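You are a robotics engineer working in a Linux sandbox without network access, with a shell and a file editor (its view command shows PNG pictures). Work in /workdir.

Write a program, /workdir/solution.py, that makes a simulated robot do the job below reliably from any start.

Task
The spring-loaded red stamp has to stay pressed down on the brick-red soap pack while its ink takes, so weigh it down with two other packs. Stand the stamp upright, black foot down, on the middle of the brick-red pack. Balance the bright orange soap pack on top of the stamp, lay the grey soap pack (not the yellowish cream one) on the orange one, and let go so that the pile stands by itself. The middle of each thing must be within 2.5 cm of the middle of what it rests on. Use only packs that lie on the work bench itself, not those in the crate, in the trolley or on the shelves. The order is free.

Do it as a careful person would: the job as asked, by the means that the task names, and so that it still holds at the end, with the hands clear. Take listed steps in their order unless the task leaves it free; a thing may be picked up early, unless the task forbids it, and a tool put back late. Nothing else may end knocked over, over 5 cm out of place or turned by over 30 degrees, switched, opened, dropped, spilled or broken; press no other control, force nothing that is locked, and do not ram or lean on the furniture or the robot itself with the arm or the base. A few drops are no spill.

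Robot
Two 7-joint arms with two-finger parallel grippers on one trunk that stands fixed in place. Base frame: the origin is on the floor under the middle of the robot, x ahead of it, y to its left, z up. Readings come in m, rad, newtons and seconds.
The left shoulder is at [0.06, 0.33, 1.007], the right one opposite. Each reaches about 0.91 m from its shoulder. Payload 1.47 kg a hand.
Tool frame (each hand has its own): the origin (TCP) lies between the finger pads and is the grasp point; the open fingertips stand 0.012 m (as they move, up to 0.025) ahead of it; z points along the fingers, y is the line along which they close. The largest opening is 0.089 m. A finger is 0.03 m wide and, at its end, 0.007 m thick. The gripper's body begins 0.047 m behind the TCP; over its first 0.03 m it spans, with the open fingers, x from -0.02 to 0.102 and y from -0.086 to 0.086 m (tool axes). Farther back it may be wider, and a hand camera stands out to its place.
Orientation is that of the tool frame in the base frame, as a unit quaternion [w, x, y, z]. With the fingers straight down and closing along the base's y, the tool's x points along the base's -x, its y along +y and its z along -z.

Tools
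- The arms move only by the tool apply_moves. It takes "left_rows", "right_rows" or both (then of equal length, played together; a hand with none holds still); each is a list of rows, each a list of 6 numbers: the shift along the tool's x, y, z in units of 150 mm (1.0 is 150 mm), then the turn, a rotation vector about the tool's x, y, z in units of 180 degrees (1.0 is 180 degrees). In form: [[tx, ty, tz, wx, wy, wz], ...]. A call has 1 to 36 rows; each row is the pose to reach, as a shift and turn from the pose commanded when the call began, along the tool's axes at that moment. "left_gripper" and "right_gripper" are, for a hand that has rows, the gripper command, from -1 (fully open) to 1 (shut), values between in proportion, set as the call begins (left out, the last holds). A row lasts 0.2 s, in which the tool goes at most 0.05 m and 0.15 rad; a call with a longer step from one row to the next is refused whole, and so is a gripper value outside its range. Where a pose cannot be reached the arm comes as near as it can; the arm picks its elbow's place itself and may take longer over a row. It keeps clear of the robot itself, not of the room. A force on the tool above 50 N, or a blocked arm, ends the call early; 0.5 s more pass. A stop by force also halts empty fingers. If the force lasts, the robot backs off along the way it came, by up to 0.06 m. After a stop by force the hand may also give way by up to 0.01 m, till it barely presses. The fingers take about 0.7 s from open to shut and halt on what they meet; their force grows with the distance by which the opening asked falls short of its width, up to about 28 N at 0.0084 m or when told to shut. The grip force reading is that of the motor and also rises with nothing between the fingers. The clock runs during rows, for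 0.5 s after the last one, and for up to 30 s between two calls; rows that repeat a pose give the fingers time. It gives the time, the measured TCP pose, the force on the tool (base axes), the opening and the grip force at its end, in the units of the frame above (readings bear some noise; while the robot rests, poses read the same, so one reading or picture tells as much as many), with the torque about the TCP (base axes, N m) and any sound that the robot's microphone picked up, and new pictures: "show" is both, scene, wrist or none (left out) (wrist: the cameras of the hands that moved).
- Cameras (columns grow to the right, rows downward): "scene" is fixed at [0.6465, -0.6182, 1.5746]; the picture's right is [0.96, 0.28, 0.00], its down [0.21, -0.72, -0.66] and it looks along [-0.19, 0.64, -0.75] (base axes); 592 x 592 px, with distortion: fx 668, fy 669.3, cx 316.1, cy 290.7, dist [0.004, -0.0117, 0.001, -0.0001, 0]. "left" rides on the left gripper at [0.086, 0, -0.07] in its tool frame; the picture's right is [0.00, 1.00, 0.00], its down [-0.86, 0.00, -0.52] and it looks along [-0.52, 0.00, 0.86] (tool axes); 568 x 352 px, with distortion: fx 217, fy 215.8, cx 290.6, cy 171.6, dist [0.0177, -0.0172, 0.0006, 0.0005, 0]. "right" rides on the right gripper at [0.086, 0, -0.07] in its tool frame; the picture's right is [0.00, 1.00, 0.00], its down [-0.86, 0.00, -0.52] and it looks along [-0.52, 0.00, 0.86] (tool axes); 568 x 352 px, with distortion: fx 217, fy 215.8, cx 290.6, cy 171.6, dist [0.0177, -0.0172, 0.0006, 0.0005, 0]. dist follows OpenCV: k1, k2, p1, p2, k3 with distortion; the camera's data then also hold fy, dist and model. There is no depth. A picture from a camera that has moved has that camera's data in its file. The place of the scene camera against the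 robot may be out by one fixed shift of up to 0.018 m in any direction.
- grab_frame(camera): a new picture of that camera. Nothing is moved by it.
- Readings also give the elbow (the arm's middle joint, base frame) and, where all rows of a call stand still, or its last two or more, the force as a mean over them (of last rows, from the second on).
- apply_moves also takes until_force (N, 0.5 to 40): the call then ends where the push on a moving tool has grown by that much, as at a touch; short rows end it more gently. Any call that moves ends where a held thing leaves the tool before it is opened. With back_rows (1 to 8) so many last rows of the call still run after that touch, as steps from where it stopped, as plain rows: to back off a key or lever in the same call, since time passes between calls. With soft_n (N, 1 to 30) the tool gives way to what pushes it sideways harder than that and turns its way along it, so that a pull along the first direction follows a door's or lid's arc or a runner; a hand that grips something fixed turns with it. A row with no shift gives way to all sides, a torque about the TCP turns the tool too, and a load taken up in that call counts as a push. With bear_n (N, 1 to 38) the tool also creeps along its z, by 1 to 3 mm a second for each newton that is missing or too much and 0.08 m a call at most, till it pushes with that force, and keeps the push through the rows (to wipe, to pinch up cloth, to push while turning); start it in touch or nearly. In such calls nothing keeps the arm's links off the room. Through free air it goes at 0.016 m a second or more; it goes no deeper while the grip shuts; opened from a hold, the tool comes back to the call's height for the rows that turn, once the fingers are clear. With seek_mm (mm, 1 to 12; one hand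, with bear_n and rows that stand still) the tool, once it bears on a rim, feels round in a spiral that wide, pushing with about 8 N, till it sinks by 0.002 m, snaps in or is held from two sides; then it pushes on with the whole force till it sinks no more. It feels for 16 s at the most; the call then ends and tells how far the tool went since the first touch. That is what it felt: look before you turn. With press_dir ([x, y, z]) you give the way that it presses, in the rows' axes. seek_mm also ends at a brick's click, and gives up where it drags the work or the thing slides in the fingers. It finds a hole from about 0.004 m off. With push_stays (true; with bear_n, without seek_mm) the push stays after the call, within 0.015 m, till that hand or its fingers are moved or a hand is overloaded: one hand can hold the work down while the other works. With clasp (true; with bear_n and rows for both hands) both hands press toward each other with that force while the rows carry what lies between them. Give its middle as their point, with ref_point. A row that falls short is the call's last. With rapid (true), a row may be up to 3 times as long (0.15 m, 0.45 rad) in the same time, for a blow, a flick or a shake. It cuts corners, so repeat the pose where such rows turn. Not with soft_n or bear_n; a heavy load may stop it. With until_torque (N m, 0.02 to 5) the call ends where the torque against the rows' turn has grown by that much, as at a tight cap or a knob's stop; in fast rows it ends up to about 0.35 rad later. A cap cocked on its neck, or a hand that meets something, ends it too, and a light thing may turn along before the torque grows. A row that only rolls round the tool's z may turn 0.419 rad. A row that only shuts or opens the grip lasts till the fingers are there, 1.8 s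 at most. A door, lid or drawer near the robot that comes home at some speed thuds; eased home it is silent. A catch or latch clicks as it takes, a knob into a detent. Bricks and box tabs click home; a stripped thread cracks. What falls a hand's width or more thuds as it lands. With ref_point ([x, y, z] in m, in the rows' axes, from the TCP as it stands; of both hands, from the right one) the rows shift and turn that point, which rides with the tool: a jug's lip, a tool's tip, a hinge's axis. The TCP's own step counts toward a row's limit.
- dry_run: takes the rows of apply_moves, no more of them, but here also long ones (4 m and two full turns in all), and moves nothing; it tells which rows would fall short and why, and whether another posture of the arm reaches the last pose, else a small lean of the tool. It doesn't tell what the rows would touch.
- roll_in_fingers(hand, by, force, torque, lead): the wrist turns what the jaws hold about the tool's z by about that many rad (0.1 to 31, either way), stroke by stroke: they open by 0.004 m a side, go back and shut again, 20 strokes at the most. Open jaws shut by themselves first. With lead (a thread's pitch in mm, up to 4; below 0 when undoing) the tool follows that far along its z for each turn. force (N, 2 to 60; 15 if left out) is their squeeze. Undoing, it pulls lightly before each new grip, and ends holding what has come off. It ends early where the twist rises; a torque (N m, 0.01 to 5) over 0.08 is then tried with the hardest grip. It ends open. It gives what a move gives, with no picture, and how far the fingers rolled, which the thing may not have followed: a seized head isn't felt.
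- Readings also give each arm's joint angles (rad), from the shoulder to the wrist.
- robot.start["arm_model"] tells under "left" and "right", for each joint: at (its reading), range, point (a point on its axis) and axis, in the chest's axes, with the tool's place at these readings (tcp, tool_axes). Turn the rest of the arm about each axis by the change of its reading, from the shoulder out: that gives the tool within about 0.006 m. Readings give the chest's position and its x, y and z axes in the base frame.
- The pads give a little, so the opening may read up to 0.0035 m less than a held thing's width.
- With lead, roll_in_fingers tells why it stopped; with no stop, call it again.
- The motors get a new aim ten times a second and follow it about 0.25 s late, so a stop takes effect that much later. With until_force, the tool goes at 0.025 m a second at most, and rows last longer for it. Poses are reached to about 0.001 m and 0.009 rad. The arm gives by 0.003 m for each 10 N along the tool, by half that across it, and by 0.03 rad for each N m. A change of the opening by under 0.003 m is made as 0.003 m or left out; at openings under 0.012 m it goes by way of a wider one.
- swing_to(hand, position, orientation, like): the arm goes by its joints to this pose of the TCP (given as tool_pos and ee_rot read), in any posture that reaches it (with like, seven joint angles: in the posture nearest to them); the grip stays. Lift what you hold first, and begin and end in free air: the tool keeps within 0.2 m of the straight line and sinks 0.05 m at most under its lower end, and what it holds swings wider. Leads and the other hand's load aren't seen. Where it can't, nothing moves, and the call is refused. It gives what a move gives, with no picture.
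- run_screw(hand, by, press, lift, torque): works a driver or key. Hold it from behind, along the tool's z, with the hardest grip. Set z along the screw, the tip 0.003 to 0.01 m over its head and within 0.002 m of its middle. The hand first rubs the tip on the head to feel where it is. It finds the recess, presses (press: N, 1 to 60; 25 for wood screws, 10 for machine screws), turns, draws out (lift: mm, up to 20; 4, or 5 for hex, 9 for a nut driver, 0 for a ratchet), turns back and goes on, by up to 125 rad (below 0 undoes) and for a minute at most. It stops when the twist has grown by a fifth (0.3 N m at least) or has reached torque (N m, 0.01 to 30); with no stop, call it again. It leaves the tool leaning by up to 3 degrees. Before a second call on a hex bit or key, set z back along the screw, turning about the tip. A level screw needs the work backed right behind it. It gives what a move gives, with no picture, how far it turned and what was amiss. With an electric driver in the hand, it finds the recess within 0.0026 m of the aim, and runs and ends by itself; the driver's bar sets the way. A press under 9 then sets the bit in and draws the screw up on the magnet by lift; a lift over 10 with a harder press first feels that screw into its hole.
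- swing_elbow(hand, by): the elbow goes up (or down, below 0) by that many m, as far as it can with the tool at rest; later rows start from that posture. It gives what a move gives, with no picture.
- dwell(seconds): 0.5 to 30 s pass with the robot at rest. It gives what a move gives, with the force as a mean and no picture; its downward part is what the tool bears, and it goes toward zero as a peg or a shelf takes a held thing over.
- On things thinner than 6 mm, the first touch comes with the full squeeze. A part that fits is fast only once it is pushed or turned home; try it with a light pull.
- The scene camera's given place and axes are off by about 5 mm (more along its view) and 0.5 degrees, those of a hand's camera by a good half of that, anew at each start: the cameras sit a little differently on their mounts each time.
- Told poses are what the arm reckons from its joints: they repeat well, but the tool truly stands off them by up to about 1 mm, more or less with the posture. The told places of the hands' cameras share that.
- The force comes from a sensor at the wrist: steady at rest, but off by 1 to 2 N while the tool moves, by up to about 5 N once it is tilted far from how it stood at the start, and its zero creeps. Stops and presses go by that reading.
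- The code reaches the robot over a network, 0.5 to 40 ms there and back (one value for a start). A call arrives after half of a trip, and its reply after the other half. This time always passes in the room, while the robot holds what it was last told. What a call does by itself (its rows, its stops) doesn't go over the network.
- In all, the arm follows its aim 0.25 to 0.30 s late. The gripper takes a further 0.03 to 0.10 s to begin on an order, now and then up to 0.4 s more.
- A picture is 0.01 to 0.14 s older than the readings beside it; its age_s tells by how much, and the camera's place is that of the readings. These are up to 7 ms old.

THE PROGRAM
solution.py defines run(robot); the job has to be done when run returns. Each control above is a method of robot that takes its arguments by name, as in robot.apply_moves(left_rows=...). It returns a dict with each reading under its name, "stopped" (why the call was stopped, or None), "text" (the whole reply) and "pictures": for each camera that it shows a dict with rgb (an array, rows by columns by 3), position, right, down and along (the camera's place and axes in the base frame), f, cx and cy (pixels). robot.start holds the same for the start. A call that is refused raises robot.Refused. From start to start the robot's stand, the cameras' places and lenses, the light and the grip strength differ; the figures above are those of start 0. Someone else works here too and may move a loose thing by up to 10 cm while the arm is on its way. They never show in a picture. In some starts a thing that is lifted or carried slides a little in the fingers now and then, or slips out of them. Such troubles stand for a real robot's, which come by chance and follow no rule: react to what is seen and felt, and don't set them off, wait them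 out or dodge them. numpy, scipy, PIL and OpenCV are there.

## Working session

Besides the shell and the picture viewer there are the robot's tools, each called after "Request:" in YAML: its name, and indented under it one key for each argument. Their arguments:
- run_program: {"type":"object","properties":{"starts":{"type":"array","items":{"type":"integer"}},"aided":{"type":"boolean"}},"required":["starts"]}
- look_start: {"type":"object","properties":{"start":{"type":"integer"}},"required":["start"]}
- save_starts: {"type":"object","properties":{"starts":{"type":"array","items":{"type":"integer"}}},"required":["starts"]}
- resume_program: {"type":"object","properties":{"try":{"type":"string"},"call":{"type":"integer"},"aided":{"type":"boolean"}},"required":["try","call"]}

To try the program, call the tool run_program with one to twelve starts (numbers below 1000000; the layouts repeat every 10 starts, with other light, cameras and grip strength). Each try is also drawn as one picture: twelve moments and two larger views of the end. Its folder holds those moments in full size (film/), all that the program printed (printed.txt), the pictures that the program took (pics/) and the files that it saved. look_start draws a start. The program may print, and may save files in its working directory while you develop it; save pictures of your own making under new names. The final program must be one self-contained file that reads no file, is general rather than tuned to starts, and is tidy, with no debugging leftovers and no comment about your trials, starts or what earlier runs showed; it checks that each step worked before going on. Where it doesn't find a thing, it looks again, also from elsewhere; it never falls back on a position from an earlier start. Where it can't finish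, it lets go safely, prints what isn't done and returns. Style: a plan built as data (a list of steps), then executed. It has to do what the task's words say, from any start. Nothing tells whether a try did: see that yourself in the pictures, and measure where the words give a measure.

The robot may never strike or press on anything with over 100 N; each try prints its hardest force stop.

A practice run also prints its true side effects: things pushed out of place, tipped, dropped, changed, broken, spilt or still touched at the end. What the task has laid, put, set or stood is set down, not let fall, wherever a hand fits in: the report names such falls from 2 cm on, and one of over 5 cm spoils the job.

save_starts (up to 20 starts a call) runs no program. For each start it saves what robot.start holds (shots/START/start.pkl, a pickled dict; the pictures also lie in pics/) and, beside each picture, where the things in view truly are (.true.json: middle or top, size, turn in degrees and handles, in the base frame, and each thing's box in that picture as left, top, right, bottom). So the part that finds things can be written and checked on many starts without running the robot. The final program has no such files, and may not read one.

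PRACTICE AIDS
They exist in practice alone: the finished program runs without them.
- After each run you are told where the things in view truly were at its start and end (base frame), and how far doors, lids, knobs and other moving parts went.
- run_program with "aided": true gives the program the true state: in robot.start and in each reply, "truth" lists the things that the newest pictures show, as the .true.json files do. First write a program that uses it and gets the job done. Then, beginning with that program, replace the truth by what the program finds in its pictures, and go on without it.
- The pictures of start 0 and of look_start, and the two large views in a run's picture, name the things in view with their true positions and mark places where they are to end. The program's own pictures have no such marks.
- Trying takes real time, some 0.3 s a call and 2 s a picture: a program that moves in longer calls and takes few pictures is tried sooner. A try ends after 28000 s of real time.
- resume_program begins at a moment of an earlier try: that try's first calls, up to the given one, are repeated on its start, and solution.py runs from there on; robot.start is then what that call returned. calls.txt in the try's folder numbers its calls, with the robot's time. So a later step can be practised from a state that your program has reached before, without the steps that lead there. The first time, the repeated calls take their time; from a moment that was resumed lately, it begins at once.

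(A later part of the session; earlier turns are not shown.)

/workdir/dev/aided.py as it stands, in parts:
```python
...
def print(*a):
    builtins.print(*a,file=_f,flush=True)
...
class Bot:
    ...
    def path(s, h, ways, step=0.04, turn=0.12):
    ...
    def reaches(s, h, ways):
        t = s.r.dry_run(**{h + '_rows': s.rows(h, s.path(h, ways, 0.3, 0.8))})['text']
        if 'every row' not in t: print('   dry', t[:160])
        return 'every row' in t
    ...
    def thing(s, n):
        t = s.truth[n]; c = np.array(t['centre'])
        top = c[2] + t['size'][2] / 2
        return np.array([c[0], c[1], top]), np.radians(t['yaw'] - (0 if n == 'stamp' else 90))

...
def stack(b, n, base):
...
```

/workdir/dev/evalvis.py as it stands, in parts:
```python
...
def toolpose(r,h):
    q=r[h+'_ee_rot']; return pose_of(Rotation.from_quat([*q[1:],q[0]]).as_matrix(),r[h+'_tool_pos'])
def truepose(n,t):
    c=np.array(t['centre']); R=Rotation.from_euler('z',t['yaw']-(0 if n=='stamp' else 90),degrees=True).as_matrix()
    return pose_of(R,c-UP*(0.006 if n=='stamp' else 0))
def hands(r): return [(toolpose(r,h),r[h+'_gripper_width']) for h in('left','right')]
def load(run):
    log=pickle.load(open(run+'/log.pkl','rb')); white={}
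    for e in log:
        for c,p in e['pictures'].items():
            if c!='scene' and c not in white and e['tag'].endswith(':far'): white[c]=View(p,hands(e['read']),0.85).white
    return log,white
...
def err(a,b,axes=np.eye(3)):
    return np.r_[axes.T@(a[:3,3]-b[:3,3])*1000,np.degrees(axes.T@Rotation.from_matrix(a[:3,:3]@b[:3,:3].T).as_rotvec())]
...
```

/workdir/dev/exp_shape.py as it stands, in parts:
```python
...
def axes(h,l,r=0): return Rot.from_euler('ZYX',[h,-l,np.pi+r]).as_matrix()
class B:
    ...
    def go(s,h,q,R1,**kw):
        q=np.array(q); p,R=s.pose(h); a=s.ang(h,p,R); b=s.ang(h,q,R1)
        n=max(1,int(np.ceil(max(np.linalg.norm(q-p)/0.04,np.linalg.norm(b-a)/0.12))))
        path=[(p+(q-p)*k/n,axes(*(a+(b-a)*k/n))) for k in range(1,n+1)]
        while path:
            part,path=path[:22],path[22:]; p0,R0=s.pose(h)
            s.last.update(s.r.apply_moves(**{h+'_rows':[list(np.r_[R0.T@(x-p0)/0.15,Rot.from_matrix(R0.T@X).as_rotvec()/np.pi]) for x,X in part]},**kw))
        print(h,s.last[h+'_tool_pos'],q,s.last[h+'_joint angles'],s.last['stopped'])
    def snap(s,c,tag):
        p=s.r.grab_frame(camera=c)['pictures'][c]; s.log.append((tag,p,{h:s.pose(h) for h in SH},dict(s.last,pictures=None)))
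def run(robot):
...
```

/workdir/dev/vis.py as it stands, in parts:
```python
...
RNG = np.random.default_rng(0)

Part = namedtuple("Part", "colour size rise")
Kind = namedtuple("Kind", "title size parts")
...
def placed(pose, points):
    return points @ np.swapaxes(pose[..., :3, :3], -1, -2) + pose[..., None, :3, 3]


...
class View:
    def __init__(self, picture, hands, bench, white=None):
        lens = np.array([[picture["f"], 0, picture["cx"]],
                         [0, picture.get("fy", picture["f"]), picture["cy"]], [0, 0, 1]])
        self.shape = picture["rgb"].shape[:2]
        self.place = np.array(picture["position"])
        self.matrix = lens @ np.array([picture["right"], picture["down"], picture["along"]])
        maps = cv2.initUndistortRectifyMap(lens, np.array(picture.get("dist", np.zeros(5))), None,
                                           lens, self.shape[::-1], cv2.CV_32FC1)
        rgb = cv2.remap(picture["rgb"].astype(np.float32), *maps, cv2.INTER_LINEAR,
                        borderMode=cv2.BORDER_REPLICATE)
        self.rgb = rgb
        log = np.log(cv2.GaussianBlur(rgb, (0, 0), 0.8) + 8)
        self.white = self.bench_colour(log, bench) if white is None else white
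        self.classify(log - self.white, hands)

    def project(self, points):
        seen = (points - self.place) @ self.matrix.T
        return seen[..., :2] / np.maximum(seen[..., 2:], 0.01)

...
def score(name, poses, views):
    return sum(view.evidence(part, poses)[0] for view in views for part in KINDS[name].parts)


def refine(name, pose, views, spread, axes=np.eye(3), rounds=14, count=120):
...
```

View /workdir/my/m.png

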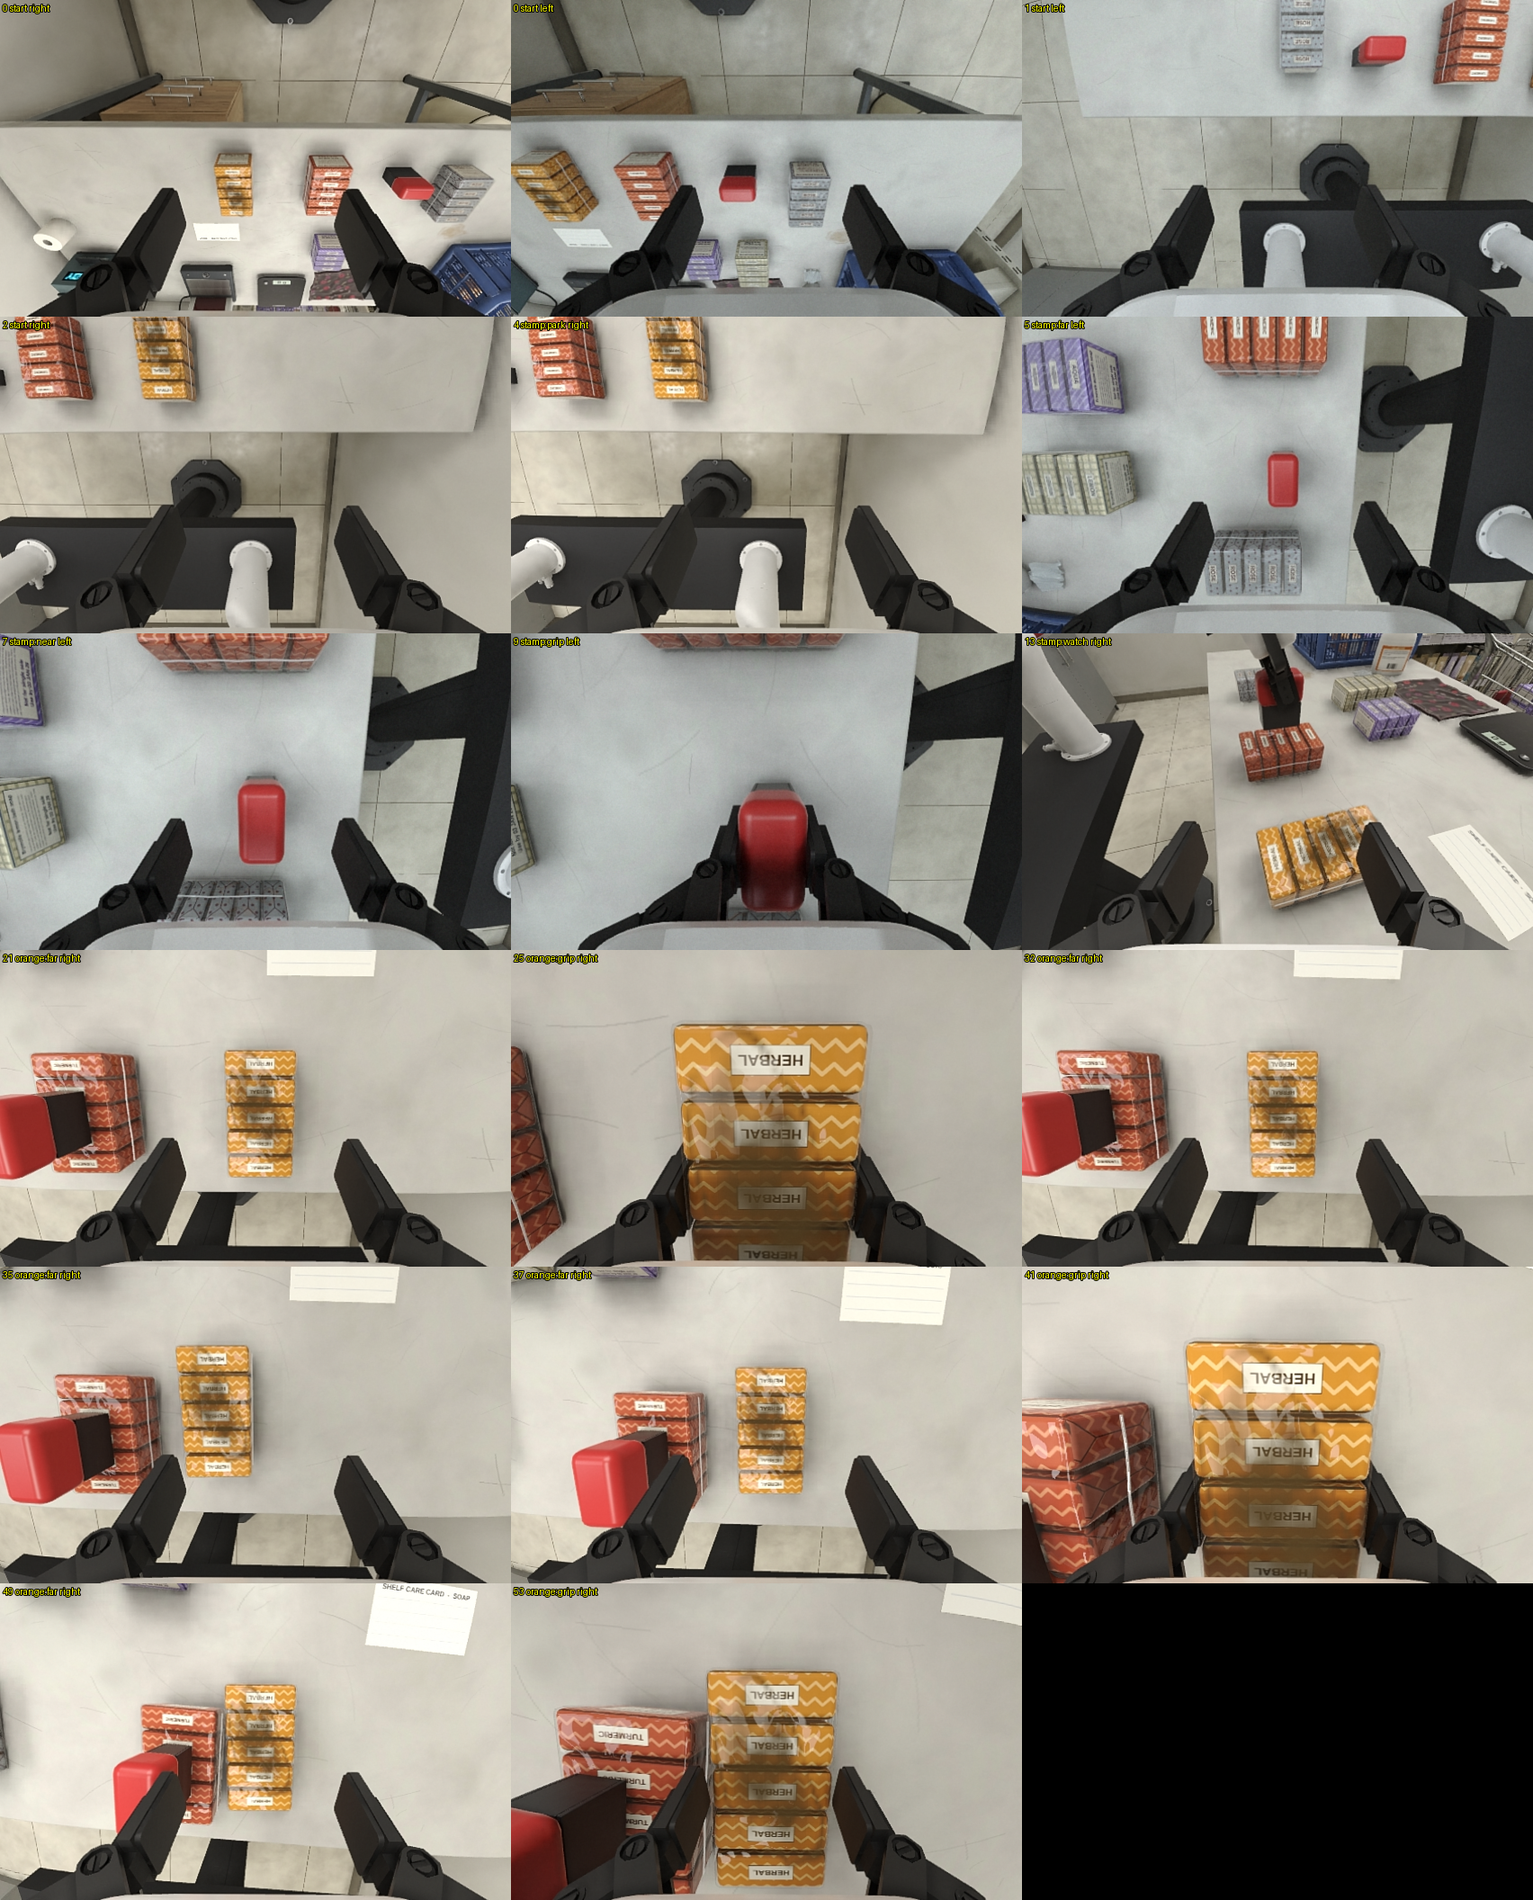

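```bash
cd /workdir; python3 - <<'E'
import json,glob
for s in (0,1,2):
    seen={}
    for f in glob.glob(f'shots/{s}/pics/*.true.json')+glob.glob(f'shots/{s+10}/pics/*.true.json'):
        d=json.load(open(f))
        for t in (d if isinstance(d,list) else d.get('things',d.get('truth',[]))):
            seen[t['name']]=t
    print('--',s)
    for n,t in seen.items(): print(n,t.get('centre',t.get('top')),t.get('size'),t.get('yaw'))
E
ls shots/0 shots/0/pics
```

```text
-- 0
self-inking stamp [0.6, 0.07, 0.894] [0.064, 0.036, 0.064] 90.0
turmeric soap pack [0.62, -0.1, 0.878] [0.081, 0.138, 0.056] 90.0
sticky herbal soap pack [0.62, -0.3, 0.878] [0.076, 0.145, 0.056] 90.0
dusty rose soap pack [0.64, 0.2, 0.879] [0.072, 0.132, 0.059] 90.0
stamp's sprung foot [0.6, 0.07, 0.869] None None
-- 1
self-inking stamp [0.55, 0.17, 0.894] [0.064, 0.036, 0.064] 90.0
turmeric soap pack [0.57, 0.0, 0.878] [0.081, 0.138, 0.056] 90.0
sticky herbal soap pack [0.57, -0.2, 0.878] [0.076, 0.145, 0.056] 90.0
dusty rose soap pack [0.59, 0.3, 0.879] [0.072, 0.132, 0.059] 90.0
stamp's sprung foot [0.55, 0.17, 0.869] None None
-- 2
self-inking stamp [0.55, 0.12, 0.894] [0.064, 0.036, 0.064] 90.0
turmeric soap pack [0.57, -0.05, 0.878] [0.081, 0.138, 0.056] 90.0
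sticky herbal soap pack [0.57, -0.25, 0.878] [0.076, 0.145, 0.056] 90.0
dusty rose soap pack [0.59, 0.25, 0.879] [0.072, 0.132, 0.059] 90.0
stamp's sprung foot [0.55, 0.12, 0.869] None None
shots/0:
pics
start.pkl

shots/0/pics:
000_left.json
000_left.png
000_left.true.json
000_right.json
000_right.png
000_right.true.json
000_scene.json
000_scene.png
000_scene.true.json
```

```bash
cd /workdir; cat > dev/tips.py <<'E'
import sys; sys.path.insert(0,'dev')
from evalvis import *
log,white=load('runs/004_start1')
ims=[]
for tag,c in(('stamp:watch','right'),('orange:far','right')):
    e=[e for e in log if e['tag']==tag][0]
    v=View(e['pictures'][c],hands(e['read']),0.85,white[c]); T=toolpose(e['read'],c); g=e['read'][c+'_gripper_width']/2
    im=(255*(v.rgb/255)**0.6).astype(np.uint8)[190:330,140:440]; k=5
    im=cv2.resize(im,None,fx=k,fy=k,interpolation=cv2.INTER_CUBIC)
    for s in(-1,1):
        P=np.array([[x,s*(g+y),z] for x in(-.015,.015) for y in(0,.007) for z in(.012,-.018)])
        for u in v.project(placed(T,P)): cv2.circle(im,tuple(((u+0.5-[140,190])*k).astype(int)),3,(255,0,0),-1)
    ims.append(im)
cv2.imwrite('my/m.png',np.vstack(ims)[...,::-1])
E
python3 dev/tips.py
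```

```text
(no output)
```

View /workdir/my/m.png

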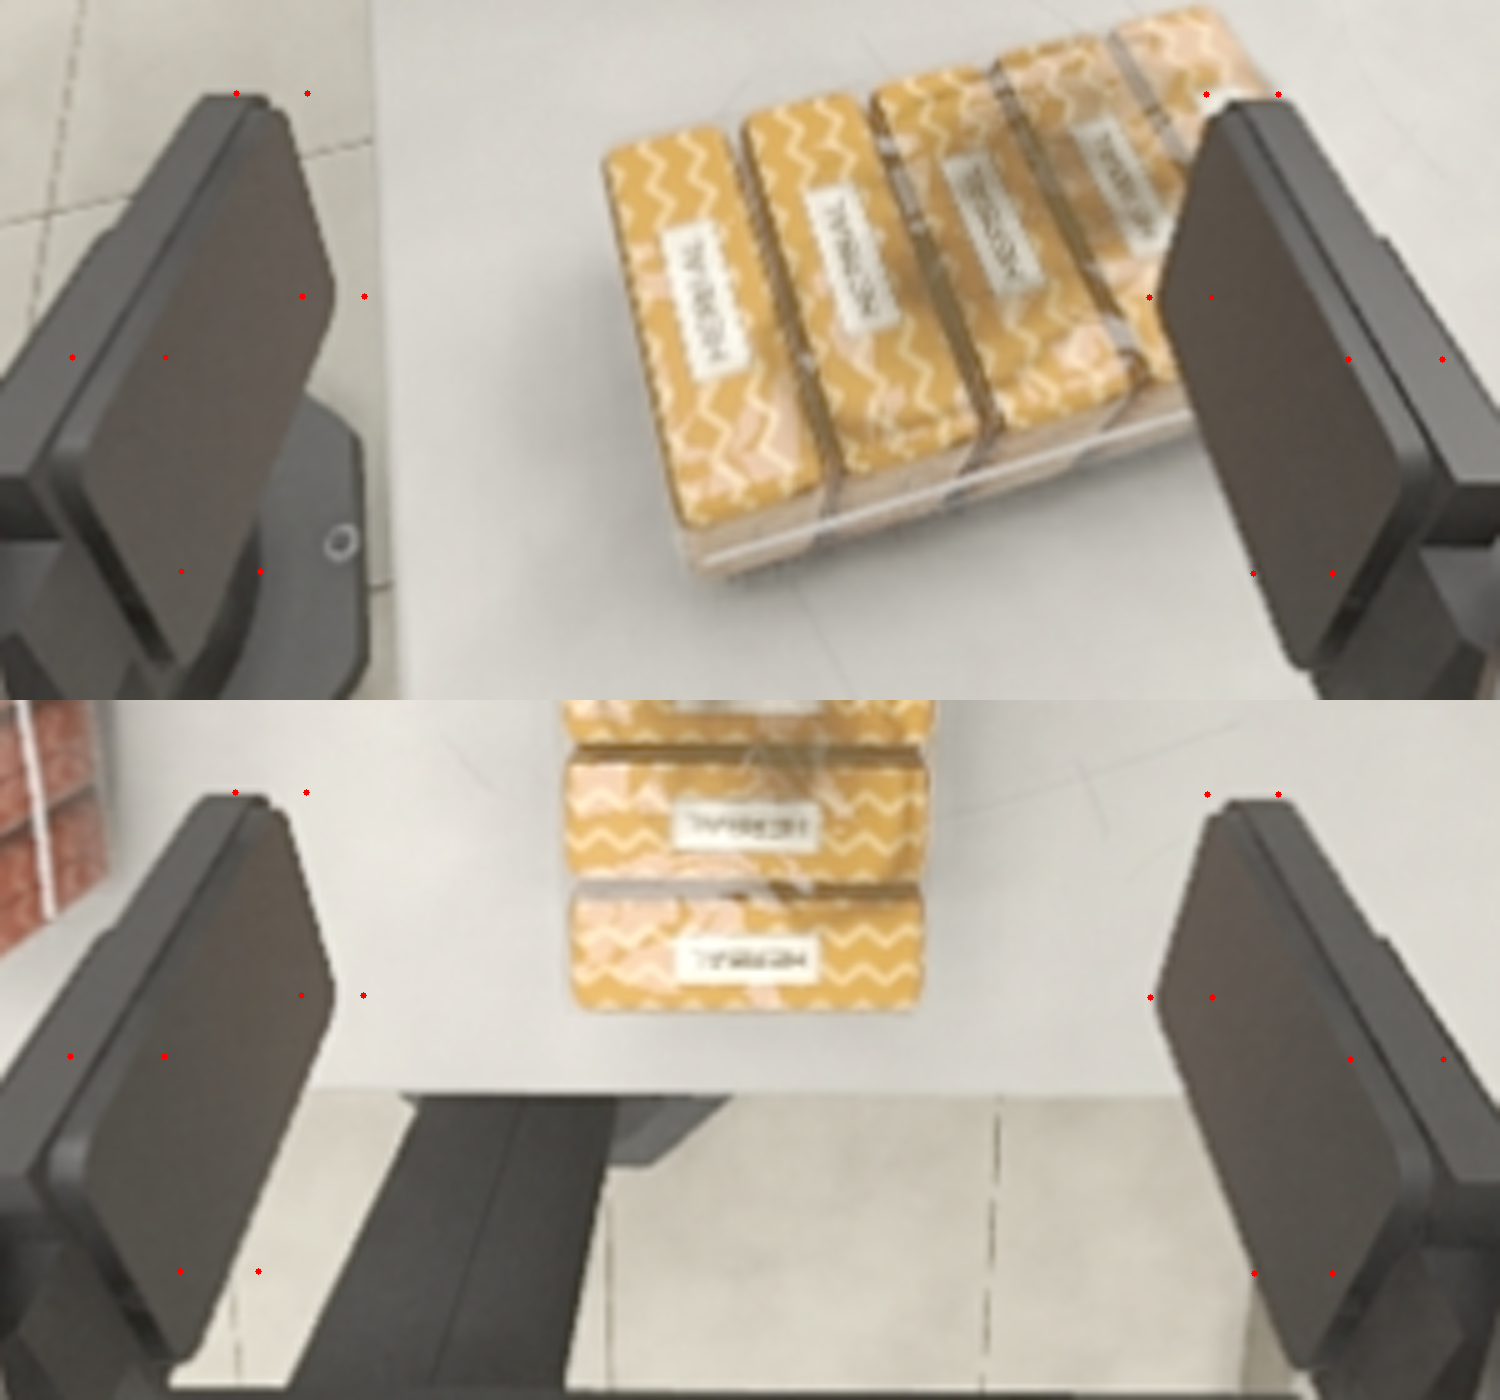

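```bash
cd /workdir; cat > dev/tips.py <<'E'
import sys; sys.path.insert(0,'dev')
from evalvis import *
def best_step(score,spread,rounds=14,count=120):
    mean,cover=np.zeros(len(spread)),np.diag(np.square(spread))
    for _ in range(rounds):
        steps=RNG.multivariate_normal(mean,cover,count)
        best=steps[np.argsort(-score(steps))[:count//7]]
        cover=0.25*cover+0.75*(best-mean).T@(best-mean)/len(best); mean=best.mean(0)
    return mean
OUT=np.array([[.015,.007,-.002],[.015,.007,.012],[.015,.002,.012],[.013,0,.012],[-.013,0,.012],[-.015,0,.010],[-.015,0,-.002]])
def mount(v,T,opening,OUT=OUT):
    line=np.concatenate([np.linspace(a,b,8) for a,b in zip(OUT,OUT[1:])])
    away=0.08*(line-[0,.0035,0]); line=line+[0,opening/2,0]
    pts=np.array([np.r_[line+s*away,(line+s*away)*[1,-1,1]] for s in(1,-1)])
    g=cv2.GaussianBlur(np.sqrt(v.rgb.mean(2)),(0,0),1.0)
    def sc(steps):
        uv=v.project(placed(T,pts[:,None]-steps[:,None]))
        b=map_coordinates(g,[uv[...,1],uv[...,0]],order=1,mode='nearest')
        return (b[0]-b[1]).mean(1)
    s=best_step(sc,[.003]*3,count=300); return s,sc(s[None])[0]
if __name__=='__main__':
  A=[];Y=[];res={}
  for run in sorted(glob.glob('runs/00[345]*')):
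    log,white=load(run)
    for c in('left','right'):
        ms=[];es=[]
        for e in log:
            n,_,ph=e['tag'].partition(':')
            if c not in e['pictures'] or ph not in('far','mid','near','watch') or e['read'][c+'_gripper_width']<0.088: continue
            v=View(e['pictures'][c],hands(e['read']),0.85,white[c]); T=toolpose(e['read'],c)
            s,q=mount(v,T,e['read'][c+'_gripper_width']); ms.append(np.r_[s*1000,q])
            if ph in('far','near') and n!='stamp':
                P=truepose(n,e['truth'][n]); f=refine(n,P,[v],[.006,.006,.006,0,0,.08]); es.append(-err(f,P,T[:3,:3])[:3])
        m=np.median(ms,0); print(run[5:],c,m,np.std(ms,0),np.median(es,0)); A.append(m[:3]);Y.append(np.median(es,0))
  A=np.array(A);Y=np.array(Y); print(A.mean(0),A.std(0),Y.mean(0),Y.std(0),(Y-A).std(0))
E
time python3 dev/tips.py
```

```text
003_start0 left [-5.4 -0.5  4.8  5.6] [0.5 0.2 0.2 1.1] [-1.1 -0.6 -4.3]
003_start0 right [-3.  -0.7  3.1  5.7] [0.2 0.2 0.2 0.9] [-0.4 -0.1 -3.6]
004_start1 left [-0.2 -0.  -3.7  5.8] [0.2 0.2 0.1 0.3] nan
004_start1 right [-2.7  1.   3.   4.9] [0.2 0.2 0.2 0.9] [ 0.6  1.2 -4.2]
004_start10 left [-7.4  1.5  7.6  5.6] [0.2 0.2 0.3 0.6] [-2.   1.3 -0.9]
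004_start10 right [-2.5  3.9  1.   5.6] [0.3 0.2 0.2 0.2] [ 1.3  4.2 -5.4]
004_start2 left [ 0.2 -0.8  4.5  6. ] [0.3 0.1 0.1 0.5] [ 3.7 -0.9 -3.6]
004_start2 right [ 0.4  0.5 -3.6  5.3] [0.2 0.3 0.4 0.4] [  3.8   2.5 -10.6]
004_start3 left nan nan nan
numpy/_core/fromnumeric.py:3860: RuntimeWarning: Mean of empty slice.
  return _methods._mean(a, axis=axis, dtype=dtype,
numpy/_core/_methods.py:144: RuntimeWarning: invalid value encountered in scalar divide
  ret = ret.dtype.type(ret / rcount)
numpy/_core/_methods.py:222: RuntimeWarning: Degrees of freedom <= 0 for slice
  ret = _var(a, axis=axis, dtype=dtype, out=out, ddof=ddof,
numpy/_core/_methods.py:180: RuntimeWarning: invalid value encountered in divide
  arrmean = um.true_divide(arrmean, div, out=arrmean,
numpy/_core/_methods.py:214: RuntimeWarning: invalid value encountered in scalar divide
  ret = ret.dtype.type(ret / rcount)
Traceback (most recent call last):
  File "/workdir/dev/tips.py", line 34, in <module>
    m=np.median(ms,0); print(run[5:],c,m,np.std(ms,0),np.median(es,0)); A.append(m[:3]);Y.append(np.median(es,0))
                                                                                 ~^^^^
IndexError: invalid index to scalar variable.

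real	0m8.769s
user	0m8.577s
sys	0m0.464s
```

```bash
cd /workdir; sed -i "s/^        m=np.median(ms,0); print/        if not es: continue\n        m=np.median(ms,0); print/" dev/tips.py; time python3 dev/tips.py
```

```text
003_start0 left [-5.4 -0.5  4.8  5.6] [0.5 0.2 0.2 1.1] [-1.1 -0.6 -4.3]
003_start0 right [-3.  -0.7  3.1  5.7] [0.2 0.2 0.2 0.9] [-0.4 -0.1 -3.6]
004_start1 right [-2.7  1.   3.   4.9] [0.2 0.2 0.2 0.9] [ 0.6  1.2 -4.2]
004_start10 left [-7.4  1.5  7.6  5.6] [0.2 0.2 0.3 0.6] [-2.   1.3 -0.9]
004_start10 right [-2.5  3.9  1.   5.6] [0.3 0.2 0.2 0.2] [ 1.3  4.2 -5.4]
004_start2 left [ 0.2 -0.8  4.5  6. ] [0.3 0.1 0.1 0.5] [ 3.7 -0.9 -3.6]
004_start2 right [ 0.4  0.5 -3.6  5.3] [0.2 0.3 0.4 0.4] [  3.8   2.5 -10.6]
004_start4 left [-2.8  1.7  5.1  5.9] [0.2 0.2 0.2 0.5] [ 0.6  1.9 -3.6]
004_start4 right [0.2 2.2 2.  5.5] [0.2 0.2 0.2 0.4] [ 3.5  2.5 -5.7]
004_start6 left [-2.3  2.6  3.   6. ] [0.5 0.2 0.1 0.5] [ 2.1  2.6 -4.4]
004_start6 right [-4.6 -0.9  3.3  5.6] [0.4 0.2 0.2 0.4] [-1.5 -0.1 -3.9]
004_start7 left [-1.3  1.4  0.2  6.1] [0.3 0.2 0.2 0.6] [ 3.   0.6 -8.5]
004_start7 right [ 0.4 -1.4 -2.5  5.2] [0.2 0.3 0.3 0.3] [  4.   -1.7 -10.3]
004_start9 left [-1.4 -1.7  1.1  6.1] [0.2 0.2 0.1 0.5] [ 3.1 -2.5 -7.2]
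004_start9 right [ 0.6 -1.8  3.2  5.6] [0.3 0.1 0.3 0.4] [ 3.9 -0.4 -5.8]Traceback (most recent call last):
  File "/workdir/dev/tips.py", line 30, in <module>
    v=View(e['pictures'][c],hands(e['read']),0.85,white[c]); T=toolpose(e['read'],c)
                                                  ~~~~~^^^
KeyError: 'right'

real	0m17.048s
user	0m16.728s
sys	0m0.676s
```

```bash
cd /workdir; cat > dev/core.py <<'E'
"""Stand the stamp on the brick-red pack and weigh it down with the orange and the grey pack.

The things are found by fitting box models to colour masks from the two hand cameras. From what
is seen, a plan is built as a list of steps and then executed, each step being checked by sight
and touch. After a setback the robot lets go safely, looks again and builds a new plan.

Poses are 4 x 4 matrices in the base frame. A thing's x runs along its length, its z upward.
"""
import itertools
from collections import namedtuple

import cv2
import numpy as np
from scipy.ndimage import map_coordinates
from scipy.spatial.transform import Rotation

# ---------------------------------------------------------------------------------- the job

Step = namedtuple("Step", "thing base")
BENCH = "bench"
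PILE = [Step("stamp", "brick"), Step("orange", "stamp"), Step("grey", "orange")]

# A part is a box of one colour, `rise` above the thing's middle; the first part is the one to grip.
Part = namedtuple("Part", "colour size rise")
Kind = namedtuple("Kind", "size grip_axes parts")
KINDS = {
    "brick": Kind((0.138, 0.081, 0.056), (1, 2), [Part("brick", (0.135, 0.078, 0.054), 0.0)]),
    "orange": Kind((0.145, 0.076, 0.056), (1, 2), [Part("orange", (0.142, 0.073, 0.054), 0.0)]),
    "grey": Kind((0.132, 0.072, 0.059), (1, 2), [Part("grey", (0.129, 0.069, 0.057), 0.0)]),
    "stamp": Kind((0.064, 0.036, 0.076), (1, 0), [Part("red", (0.062, 0.035, 0.036), 0.017),
                                                  Part("black", (0.057, 0.029, 0.036), -0.020)]),
}
TITLES = {"brick": "the brick-red pack", "orange": "the orange pack", "grey": "the grey pack",
          "stamp": "the stamp", BENCH: "the bench"}

CENTRED = 0.018          # largest measured offset of a thing from the middle of its base
CLEARANCE = 0.042        # kept under the hand and its load on the way
CLUTTER_HEIGHT = 0.06    # allowed for the other things on the bench
MAX_SETBACKS = 25

# -------------------------------------------------------------------------------- the robot

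SIDES = {"left": 1, "right": -1}
SHOULDERS = {hand: np.array([0.06, 0.33 * side, 1.007]) for hand, side in SIDES.items()}
OTHER = {"left": "right", "right": "left"}
FULL_OPENING = 0.0888
CAMERA_TILT = 0.545      # between a hand camera's line of sight and the fingers
ROWS_PER_CALL = 22
FINGERTIP = np.array([[15, 8, -2], [15, 8, 12], [15, 3, 12], [13, 1, 12],
                      [-13, 1, 12], [-15, 1, 10], [-15, 1, -2]]) / 1000
WORK_AREA = np.mgrid[0.40:0.90:0.01, -0.65:0.65:0.01].transpose(1, 2, 0)
WORK_MIDDLE = np.array([0.60, 0.0])
USUAL_BENCH_HEIGHT = 0.85

UP = np.array([0.0, 0.0, 1.0])
CORNERS = np.array(list(itertools.product((-0.5, 0.5), repeat=3)))
EDGES = np.array([(i, i | bit) for i in range(8) for bit in (1, 2, 4) if not i & bit])
FINGERS_DOWN = np.diag([1.0, -1.0, -1.0])
RNG = np.random.default_rng(0)


class Setback(Exception):
    """Something didn't go as planned; the robot has to look again."""


# --------------------------------------------------------------------------------- geometry

def pose_of(turn, place):
    turn, place = np.asarray(turn), np.asarray(place)
    pose = np.zeros(np.broadcast_shapes(turn.shape[:-2], place.shape[:-1]) + (4, 4))
    pose[..., :3, :3], pose[..., :3, 3], pose[..., 3, 3] = turn, place, 1.0
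    return pose


def shifted(pose, shift):
    return pose_of(pose[..., :3, :3], pose[..., :3, 3] + shift)


def placed(pose, points):
    return points @ np.swapaxes(pose[..., :3, :3], -1, -2) + pose[..., None, :3, 3]


def turned(axis, angles):
    return Rotation.from_rotvec(np.multiply.outer(angles, np.eye(3)[axis])).as_matrix()


def wrapped(angle, period=2 * np.pi):
    return (angle + period / 2) % period - period / 2


def difference(a, b):
    """Distance and angle between two poses."""
    turn = Rotation.from_matrix(a[:3, :3].T @ b[:3, :3])
    return np.linalg.norm(a[:3, 3] - b[:3, 3]), turn.magnitude()


def yaw_of(pose):
    return np.arctan2(pose[1, 0], pose[0, 0])


def box_points(low, high, pitch=0.012):
    """Points all over the surface of a box."""
    lines = [np.linspace(a, b, int(np.ceil(abs(b - a) / pitch)) + 1) for a, b in zip(low, high)]
    grid = np.stack(np.meshgrid(*lines), -1).reshape(-1, 3)
    return grid[(np.isclose(grid, low) | np.isclose(grid, high)).any(1)]


def thing_points(name):
    half = np.array(KINDS[name].size) / 2
    return box_points(-half, half)


def half_height(name, pose):
    return np.abs(pose[..., 2, :3]) @ KINDS[name].size / 2


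def way_out(name, pose, points, direction, margin):
    """How far points must go along `direction` to get past the thing; -inf if it isn't in the way."""
    local = (points - pose[:3, 3]) @ pose[:3, :3]
    along = direction @ pose[:3, :3] + 1e-9
    half = (np.array(KINDS[name].size) / 2 + margin) * np.sign(along)
    entry, leave = ((-half - local) / along).max(-1), ((half - local) / along).min(-1)
    return np.where(entry < leave, leave, -np.inf).max(-1)


def best_step(merit, spread, rounds=14, count=120):
    """The step, of about the size `spread`, with the highest merit (cross-entropy search)."""
    mean, cover = np.zeros(len(spread)), np.diag(np.square(spread))
    for _ in range(rounds):
        steps = RNG.multivariate_normal(mean, cover, count)
        best = steps[np.argsort(-merit(steps))[:count // 7]]
        cover = 0.25 * cover + 0.75 * (best - mean).T @ (best - mean) / len(best)
        mean = best.mean(0)
    return mean


# ------------------------------------------------------------------------ shape of the arms

def tool_turn(heading, roll, lean):
    """`heading` is where the camera side faces; with `lean` > 0 the fingers point that way too."""
    angles = np.stack(np.broadcast_arrays(heading, roll, -lean), -1)
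    return Rotation.from_euler("ZXY", angles).as_matrix() @ FINGERS_DOWN


def bearing(hand, pose):
    offset = pose[..., :3, 3] - SHOULDERS[hand]
    return np.arctan2(offset[..., 1], offset[..., 0])


def tool_angles(hand, pose):
    """Heading, roll and lean, the heading taken so that the wrist is least wound up."""
    closing = -pose[..., :3, 1]
    heading = np.arctan2(-closing[..., 0], closing[..., 1])
    heading = bearing(hand, pose) + wrapped(heading - bearing(hand, pose))
    roll = np.arcsin(np.clip(closing[..., 2], -1, 1))
    return np.array([heading, roll, np.arctan2(pose[..., 2, 0], -pose[..., 2, 2])])


def spare_reach(hand, pose):
    along = pose[..., :3, 2]
    wrist = pose[..., :3, 3] - 0.247 * along - SHOULDERS[hand]
    axial = (wrist * along).sum(-1)
    radial = np.linalg.norm(wrist - axial[..., None] * along, axis=-1)
    return 0.649 - np.hypot(axial, radial - 0.076)


def strain(hand, pose):
    """How awkward it is to work at a tool pose; inf if it can't be done."""
    heading, roll, lean = tool_angles(hand, pose)
    winding = np.abs(heading - bearing(hand, pose))
    spare = np.minimum(spare_reach(hand, pose), spare_reach(hand, shifted(pose, 0.08 * UP)))
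    cost = 0.5 * np.abs(lean - 0.35) + 0.1 * winding + np.abs(roll) + 8 * np.maximum(0.05 - spare, 0)
    possible = (spare > 0.012) & (winding < 2.7) & (np.abs(roll) < 1.05) & (np.abs(lean - 0.4) < 1.1)
    return np.where(possible, cost, np.inf)


def approach(pose):
    """The most upward way along which a thing can leave the open fingers."""
    closing = pose[:3, 1]
    return (UP - closing * closing[2]) / np.sqrt(1 - closing[2] ** 2)


def between(hand, start, end, pace=0.03):
    """Tool poses, one a row, that ease from `start` to `end`."""
    first, last = tool_angles(hand, start), tool_angles(hand, end)
    shift = end[:3, 3] - start[:3, 3]
    count = int(max(np.linalg.norm(shift) / pace, np.linalg.norm(last - first) / 0.085)) + 1
    share = (1 - np.cos(np.pi * np.arange(1, count + 1) / count))[:, None] / 2
    return pose_of(tool_turn(*(first + share * (last - first)).T), start[:3, 3] + share * shift)


def hand_boxes(opening):
    """The black and the white parts of a hand, as pairs of corners in the tool frame."""
    gap = opening / 2
    ahead = 0.013 * np.sqrt(max(0.0, 1 - opening / FULL_OPENING))
    black = [((-0.016, gap, ahead - 0.030), (0.016, gap + 0.014, ahead + 0.013)),
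             ((-0.014, gap, -0.048), (0.014, gap + 0.030, 2 * ahead - 0.036)),
             ((-0.008, 0.050, -0.088), (0.008, 0.056 + 0.7 * gap, ahead - 0.048))]
    black += [((low[0], -high[1], low[2]), (high[0], -low[1], high[2])) for low, high in black]
    black += [((-0.056, -0.020, -0.130), (-0.026, 0.020, -0.078)),
              ((0.072, -0.016, -0.105), (0.112, 0.016, -0.058))]
    white = [((-0.022, -0.050, -0.080), (0.031, 0.050, -0.045)),
             ((-0.030, -0.052, -0.150), (0.036, 0.052, -0.080)),
             ((-0.050, -0.050, -0.300), (0.050, 0.050, -0.150))]
    return black, white


def hand_points(*openings):
    boxes = {box for opening in openings for group in hand_boxes(opening) for box in group}
    return np.concatenate([box_points(*box, pitch=0.018) for box in boxes])


# ----------------------------------------------------------------------------------- seeing

def morph(mask, operation, radius):
    disc = cv2.getStructuringElement(cv2.MORPH_ELLIPSE, (2 * radius + 1, 2 * radius + 1))
    return cv2.morphologyEx(mask.astype(np.uint8), operation, disc) > 0


def blur(image, width):
    return cv2.GaussianBlur(image, (0, 0), width)


class View:
    """A picture without its distortion, and what each pixel says about each colour."""

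    def __init__(self, picture):
        lens = np.array([[picture["f"], 0, picture["cx"]],
                         [0, picture.get("fy", picture["f"]), picture["cy"]], [0, 0, 1]])
        self.shape = picture["rgb"].shape[:2]
        self.place = np.array(picture["position"])
        self.matrix = lens @ np.array([picture["right"], picture["down"], picture["along"]])
        maps = cv2.initUndistortRectifyMap(lens, np.array(picture.get("dist", np.zeros(5))), None,
                                           lens, self.shape[::-1], cv2.CV_32FC1)
        self.rgb = cv2.remap(picture["rgb"].astype(np.float32), *maps, cv2.INTER_LINEAR,
                             borderMode=cv2.BORDER_REPLICATE)
        self.log = np.log(blur(self.rgb, 0.8) + 8)

    def depth(self, points):
        return (points - self.place) @ self.matrix[2]

    def project(self, points):
        seen = (points - self.place) @ self.matrix.T
        return seen[..., :2] / np.maximum(seen[..., 2:], 0.01)

    def sample(self, image, points):
        return map_coordinates(image, np.moveaxis(self.project(points)[..., ::-1], -1, 0), order=1)

    def outline(self, points):
        mask = np.zeros(self.shape, np.uint8)
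        points = points[self.depth(points) > 0.025]
        if len(points):
            cv2.fillConvexPoly(mask, cv2.convexHull(self.project(points).round().astype(np.int32)), 1)
        return mask > 0

    def mount_error(self, tool, opening):
        """How far the camera sits from its told place (tool axes), judged by the fingertips."""
        line = np.concatenate([np.linspace(a, b, 8) for a, b in zip(FINGERTIP, FINGERTIP[1:])])
        outward = 0.08 * (line - [0, 0.0045, 0])
        rims = np.array([line + outward, line - outward]) + [0, opening / 2, 0]
        rims = np.concatenate([rims, rims * [1, -1, 1]], 1)
        light = blur(np.sqrt(self.rgb.mean(2)), 1.0)

        def contrast(errors):
            outside, inside = self.sample(light, placed(tool, rims[:, None] - errors[:, None]))
            return (outside - inside).mean(1)

        return best_step(contrast, [0.003] * 3, count=300)

    def bench_colour(self, bench_points):
        colours = np.stack([self.sample(self.log[..., k], bench_points) for k in range(3)], -1)
        colours = colours[colours.min(1) > 0]
        light = colours.mean(1, keepdims=True)
        bright = light[:, 0] > np.percentile(light, 80) - 0.3
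        return np.median((colours - light)[bright], 0) + np.median(light[bright])

    def hands_in(self, hands, light, chroma):
        black, white = np.zeros((2,) + self.shape, bool)
        for tool, opening in hands:
            for mask, boxes in zip((black, white), hand_boxes(opening)):
                for box in boxes:
                    mask |= self.outline(placed(tool, box_points(*box)))
        dull = morph((light < -0.8) & (chroma < 0.2) | (light < -1.2), cv2.MORPH_DILATE, 1)
        return morph(black, cv2.MORPH_DILATE, 8) & dull | morph(white, cv2.MORPH_DILATE, 4) & (chroma < 0.15)

    def classify(self, bench_colour, hands):
        """Colours are taken relative to the bench, which cancels the light and the colour cast."""
        log = self.log - bench_colour
        red, blue, light = log[..., 0] - log[..., 1], log[..., 2] - log[..., 1], log.max(2)
        hue, chroma = np.degrees(np.arctan2(blue, red)), np.hypot(red, blue)
        dark = (light < -0.95) & (chroma < 0.2)
        bluish = blur(blue - red, 1.0) > 0.02
        detail = np.abs(blur(log.mean(2), 0.7) - blur(log.mean(2), 2.0))
        plain = morph(blur(detail, 1.0) < 0.008, cv2.MORPH_OPEN, 3) & ~bluish
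        self.hands = self.hands_in(hands, light, chroma)
        plain = morph(plain, cv2.MORPH_DILATE, 2) & (chroma < 0.12) & ~dark & ~self.hands
        self.bare = plain & (chroma < 0.035)
        masks = {
            "red": (np.abs(hue) < 9) & (chroma > 0.35),
            "brick": (hue < -10) & (hue > -34) & (chroma > 0.2),
            "orange": (hue < -42) & (hue > -76) & (chroma > 0.24),
            "grey": bluish & (chroma < 0.075) & (light > -0.85),
            "black": dark,
        }
        self.masks, self.sums = {}, {}
        for colour, mask in masks.items():
            mask = morph(mask & ~self.hands, cv2.MORPH_OPEN, 1)
            self.masks[colour] = morph(mask, cv2.MORPH_CLOSE, 6)
            weight = np.select([mask, self.masks[colour], plain], [1.0, 0.7, -1.0], -0.1)
            self.sums[colour] = cv2.integral(weight)

    def total(self, colour, left, right, top, bottom):
        """Sums of the colour's pixel weights over rectangles."""
        corners = np.array([[bottom, top, bottom, top], [right, right, left, left]]) + 0.5
        sums = map_coordinates(self.sums[colour], corners, order=1, mode="nearest")
        return sums[0] - sums[1] - sums[2] + sums[3]

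    def evidence_near(self, part, points):
        u, v = self.project(points).T
        half = np.linalg.norm(self.matrix[0]) * np.median(part.size) / 4 / np.maximum(self.depth(points), 0.1)
        return self.total(part.colour, u - half, u + half, v - half, v + half) / half ** 2

    def evidence(self, part, poses):
        """For each pose, the sum of the pixel weights inside the part's outline."""
        corners = self.project(placed(poses, CORNERS * part.size + UP * part.rise))
        rows = corners[..., 1]
        low, high = rows.min(1, keepdims=True), rows.max(1, keepdims=True)
        cuts = np.sort(np.c_[rows, low + (high - low) * np.linspace(0.07, 0.93, 13)], 1)
        middle = (cuts[:, 1:, None] + cuts[:, :-1, None]) / 2
        a, b = corners[:, None, EDGES[:, 0]], corners[:, None, EDGES[:, 1]]
        share = (middle - a[..., 1]) / (b[..., 1] - a[..., 1] + 1e-9)
        crossing = a[..., 0] + share * (b[..., 0] - a[..., 0])
        missed = np.abs(share - 0.5) > 0.5
        left = np.where(missed, 1e5, crossing).min(2)
        right = np.maximum(np.where(missed, -1e5, crossing).max(2), left)
        return self.total(part.colour, left, right, cuts[:, :-1], cuts[:, 1:]).sum(1)


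def score(name, poses, views):
    return sum(view.evidence(part, poses) for view in views for part in KINDS[name].parts)


def refine(name, pose, views, spread, axes=np.eye(3)):
    """The best fit near `pose`; `spread` gives the freedom to shift along and turn about `axes`."""
    def stepped(steps):
        turns = Rotation.from_rotvec(steps[:, 3:] @ axes.T).as_matrix()
        return pose_of(turns @ pose[:3, :3], pose[:3, 3] + steps[:, :3] @ axes.T)

    return stepped(best_step(lambda steps: score(name, stepped(steps), views), spread)[None])[0]


def is_there(name, pose, views, others):
    """Whether the thing's colours fill its outline, as far as nothing else hides it."""
    found = expected = 0
    for view in views:
        hidden = view.hands.copy()
        for other, other_pose in others.items():
            if other != name and difference(other_pose, pose)[0] > 0.03 and \
                    np.linalg.norm(other_pose[:3, 3] - view.place) < np.linalg.norm(pose[:3, 3] - view.place):
                hidden |= view.outline(placed(other_pose, CORNERS * KINDS[other].size))
        for part in KINDS[name].parts:
            inside = view.outline(placed(pose, CORNERS * part.size + UP * part.rise)) & ~hidden
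            found += (inside & view.masks[part.colour]).sum()
            expected += inside.sum()
            hidden |= inside
    return found > max(0.55 * expected, 80)


def find(name, views, bench):
    """The best fit anywhere in the work area, lying on a face unless a tilt fits clearly better."""
    part = KINDS[name].parts[0]
    spots = WORK_AREA[::2, ::2].reshape(-1, 2)
    points = np.concatenate([np.c_[spots, np.full(len(spots), z)] for z in bench + np.arange(0.0, 0.24, 0.015)])
    points = points[np.argsort(-sum(view.evidence_near(part, points) for view in views))[:20]]

    def best_with(rests, spread):
        turns = (turned(2, np.arange(0, 2 * np.pi, np.pi / 8))[:, None] @ rests).reshape(-1, 1, 3, 3)
        seeds = pose_of(turns, points - part.rise * turns[..., 2]).reshape(-1, 4, 4)
        pose = refine(name, seeds[np.argmax(score(name, seeds, views))], views, spread)
        return refine(name, pose, views, np.array(spread) / 3)

    level, loose = [0.01] * 3 + [0, 0, 0.2], [0.01] * 3 + [0.25] * 3
    fits = [(1.0, best_with(np.eye(3)[None], level))]
    fits += [(0.97, best_with(turned(axis, [angle]), level))
             for axis, angle in ((0, np.pi / 2), (1, np.pi / 2), (0, np.pi))]
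    fits += [(0.95, best_with(turned(axis, angles), loose)) for axis, angles in ((0, [0.5, 1.0]), (1, [0.4, 1.1]))]
    return max(fits, key=lambda fit: fit[0] * score(name, fit[1][None], views)[0])[1]


def track(name, pose, views):
    """The best fit of a thing that lies as before but may have been slid along."""
    shifts = np.mgrid[-0.12:0.121:0.02, -0.12:0.121:0.02, 0:1].reshape(3, -1).T
    seeds = shifted(pose, shifts)
    pose = refine(name, seeds[np.argmax(score(name, seeds, views))], views, [0.008, 0.008, 0.003, 0, 0, 0.15])
    return refine(name, pose, views, [0.002, 0.002, 0.002, 0, 0, 0.03])


# -------------------------------------------------------------------------------- the scene

class Scene:
    """Where the things are, and where the bench has been seen to be bare."""

    def __init__(self):
        self.poses = {}
        self.bench = None
        self.bare = np.zeros(WORK_AREA.shape[:2], bool)

    def bench_height(self):
        return USUAL_BENCH_HEIGHT if self.bench is None else self.bench

    def bench_points(self):
        return np.dstack([WORK_AREA, np.full(self.bare.shape, self.bench_height())])

    def update(self, views):
        fits = {name: find(name, views, self.bench_height()) for name in KINDS}
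        self.poses = {name: pose for name, pose in fits.items() if is_there(name, pose, views, fits)}
        if self.bench is None and not self.missing():
            self.bench = np.median([self.bottom(name) for name in KINDS])
        for view in views:
            self.bare |= view.sample(view.bare.astype(float), self.bench_points()) > 0.5

    def missing(self):
        return [name for name in KINDS if name not in self.poses]

    def middle(self):
        return self.poses["brick"][:2, 3] if "brick" in self.poses else WORK_MIDDLE

    def top(self, name):
        if name == BENCH:
            return self.bench_height()
        return self.poses[name][2, 3] + half_height(name, self.poses[name])

    def bottom(self, name):
        return self.poses[name][2, 3] - half_height(name, self.poses[name])

    def holds(self, step):
        """Whether the thing stands upright on its base, and on the middle of it."""
        if step.thing not in self.poses or step.base not in [BENCH, *self.poses]:
            return False
        pose = self.poses[step.thing]
        if pose[2, 2] < np.cos(0.15) or abs(self.bottom(step.thing) - self.top(step.base)) > 0.016:
            return False
        return step.base == BENCH or np.linalg.norm((pose - self.poses[step.base])[:2, 3]) < CENTRED

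    def unfinished(self):
        return list(itertools.dropwhile(self.holds, PILE))

    def strays(self):
        """Things that are neither in the pile nor upright on the bench, the highest first."""
        names = [step.thing for step in self.unfinished()
                 if step.thing in self.poses and not self.holds(Step(step.thing, BENCH))]
        return sorted(names, key=lambda name: -self.poses[name][2, 3])

    def way_out(self, points, direction, margin, but=None):
        ways = [way_out(name, pose, points, direction, margin) for name, pose in self.poses.items() if name != but]
        return np.max(ways + [np.full(points.shape[:-2], -np.inf)], 0)

    def has_room(self, tool, points, but):
        """Whether the hand can come down to this pose without touching the bench or another thing."""
        points = placed(tool, points)
        return points[:, 2].min() > self.top(BENCH) + 0.003 and self.way_out(points, approach(tool), 0.005, but) <= 0

    def free_spots(self, name):
        """A few places on the bench, near the thing, with room for it and for the hand."""
        points = self.bench_points()
        free = self.bare.copy()
        for other, pose in self.poses.items():
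            free |= way_out(other, pose, points[..., None, :], UP, 0.02) > 0
        free = morph(free, cv2.MORPH_CLOSE, 2) & (self.way_out(points[..., None, :], UP, 0.03, name) <= 0)
        room = 0.01 * cv2.distanceTransform(np.pad(free, 1).astype(np.uint8), cv2.DIST_L2, 5)[1:-1, 1:-1]
        spots = WORK_AREA[(room > 0.09) & (np.linalg.norm(WORK_AREA - self.middle(), axis=2) > 0.17)]
        chosen = []
        for spot in sorted(spots, key=lambda spot: np.linalg.norm(spot - self.poses[name][:2, 3]) + spot[0]):
            if len(chosen) < 8 and all(np.linalg.norm(spot - other) > 0.07 for other in chosen):
                chosen.append(spot)
        return np.reshape(chosen, (-1, 2))

    def goals(self, step):
        """Poses in which the thing may be set down, and a cost for each."""
        yaws = np.arange(-np.pi, np.pi, np.pi / 12)
        if step.base == BENCH:
            spots = self.free_spots(step.thing)
            detours = np.linalg.norm(spots - self.poses[step.thing][:2, 3], axis=1)
            askew = wrapped(yaws - bearing("left", self.poses["brick"]) * 0, np.pi)
            costs = 3 * detours[:, None] + 0.2 * np.abs(askew)
        else:
            spots = self.poses[step.base][None, :2, 3]
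            costs = 0.8 * np.abs(wrapped(yaws, np.pi))[None]
            yaws = yaws + yaw_of(self.poses[step.base])
        poses = pose_of(turned(2, yaws), np.c_[spots, np.zeros(len(spots))][:, None]).reshape(-1, 4, 4)
        poses[:, 2, 3] = self.top(step.base) + half_height(step.thing, poses)
        return poses, costs.ravel()


def build_plan(scene):
    """The steps that lead from this scene to the finished pile."""
    return [Step(name, BENCH) for name in scene.strays()] + scene.unfinished()


# ----------------------------------------------------------------------------------- grips

# `tool` is the tool pose in the thing's frame, `depth` how far the TCP lies below the thing's top.
Grip = namedtuple("Grip", "tool width opening depth cost")


def grips(name, pose):
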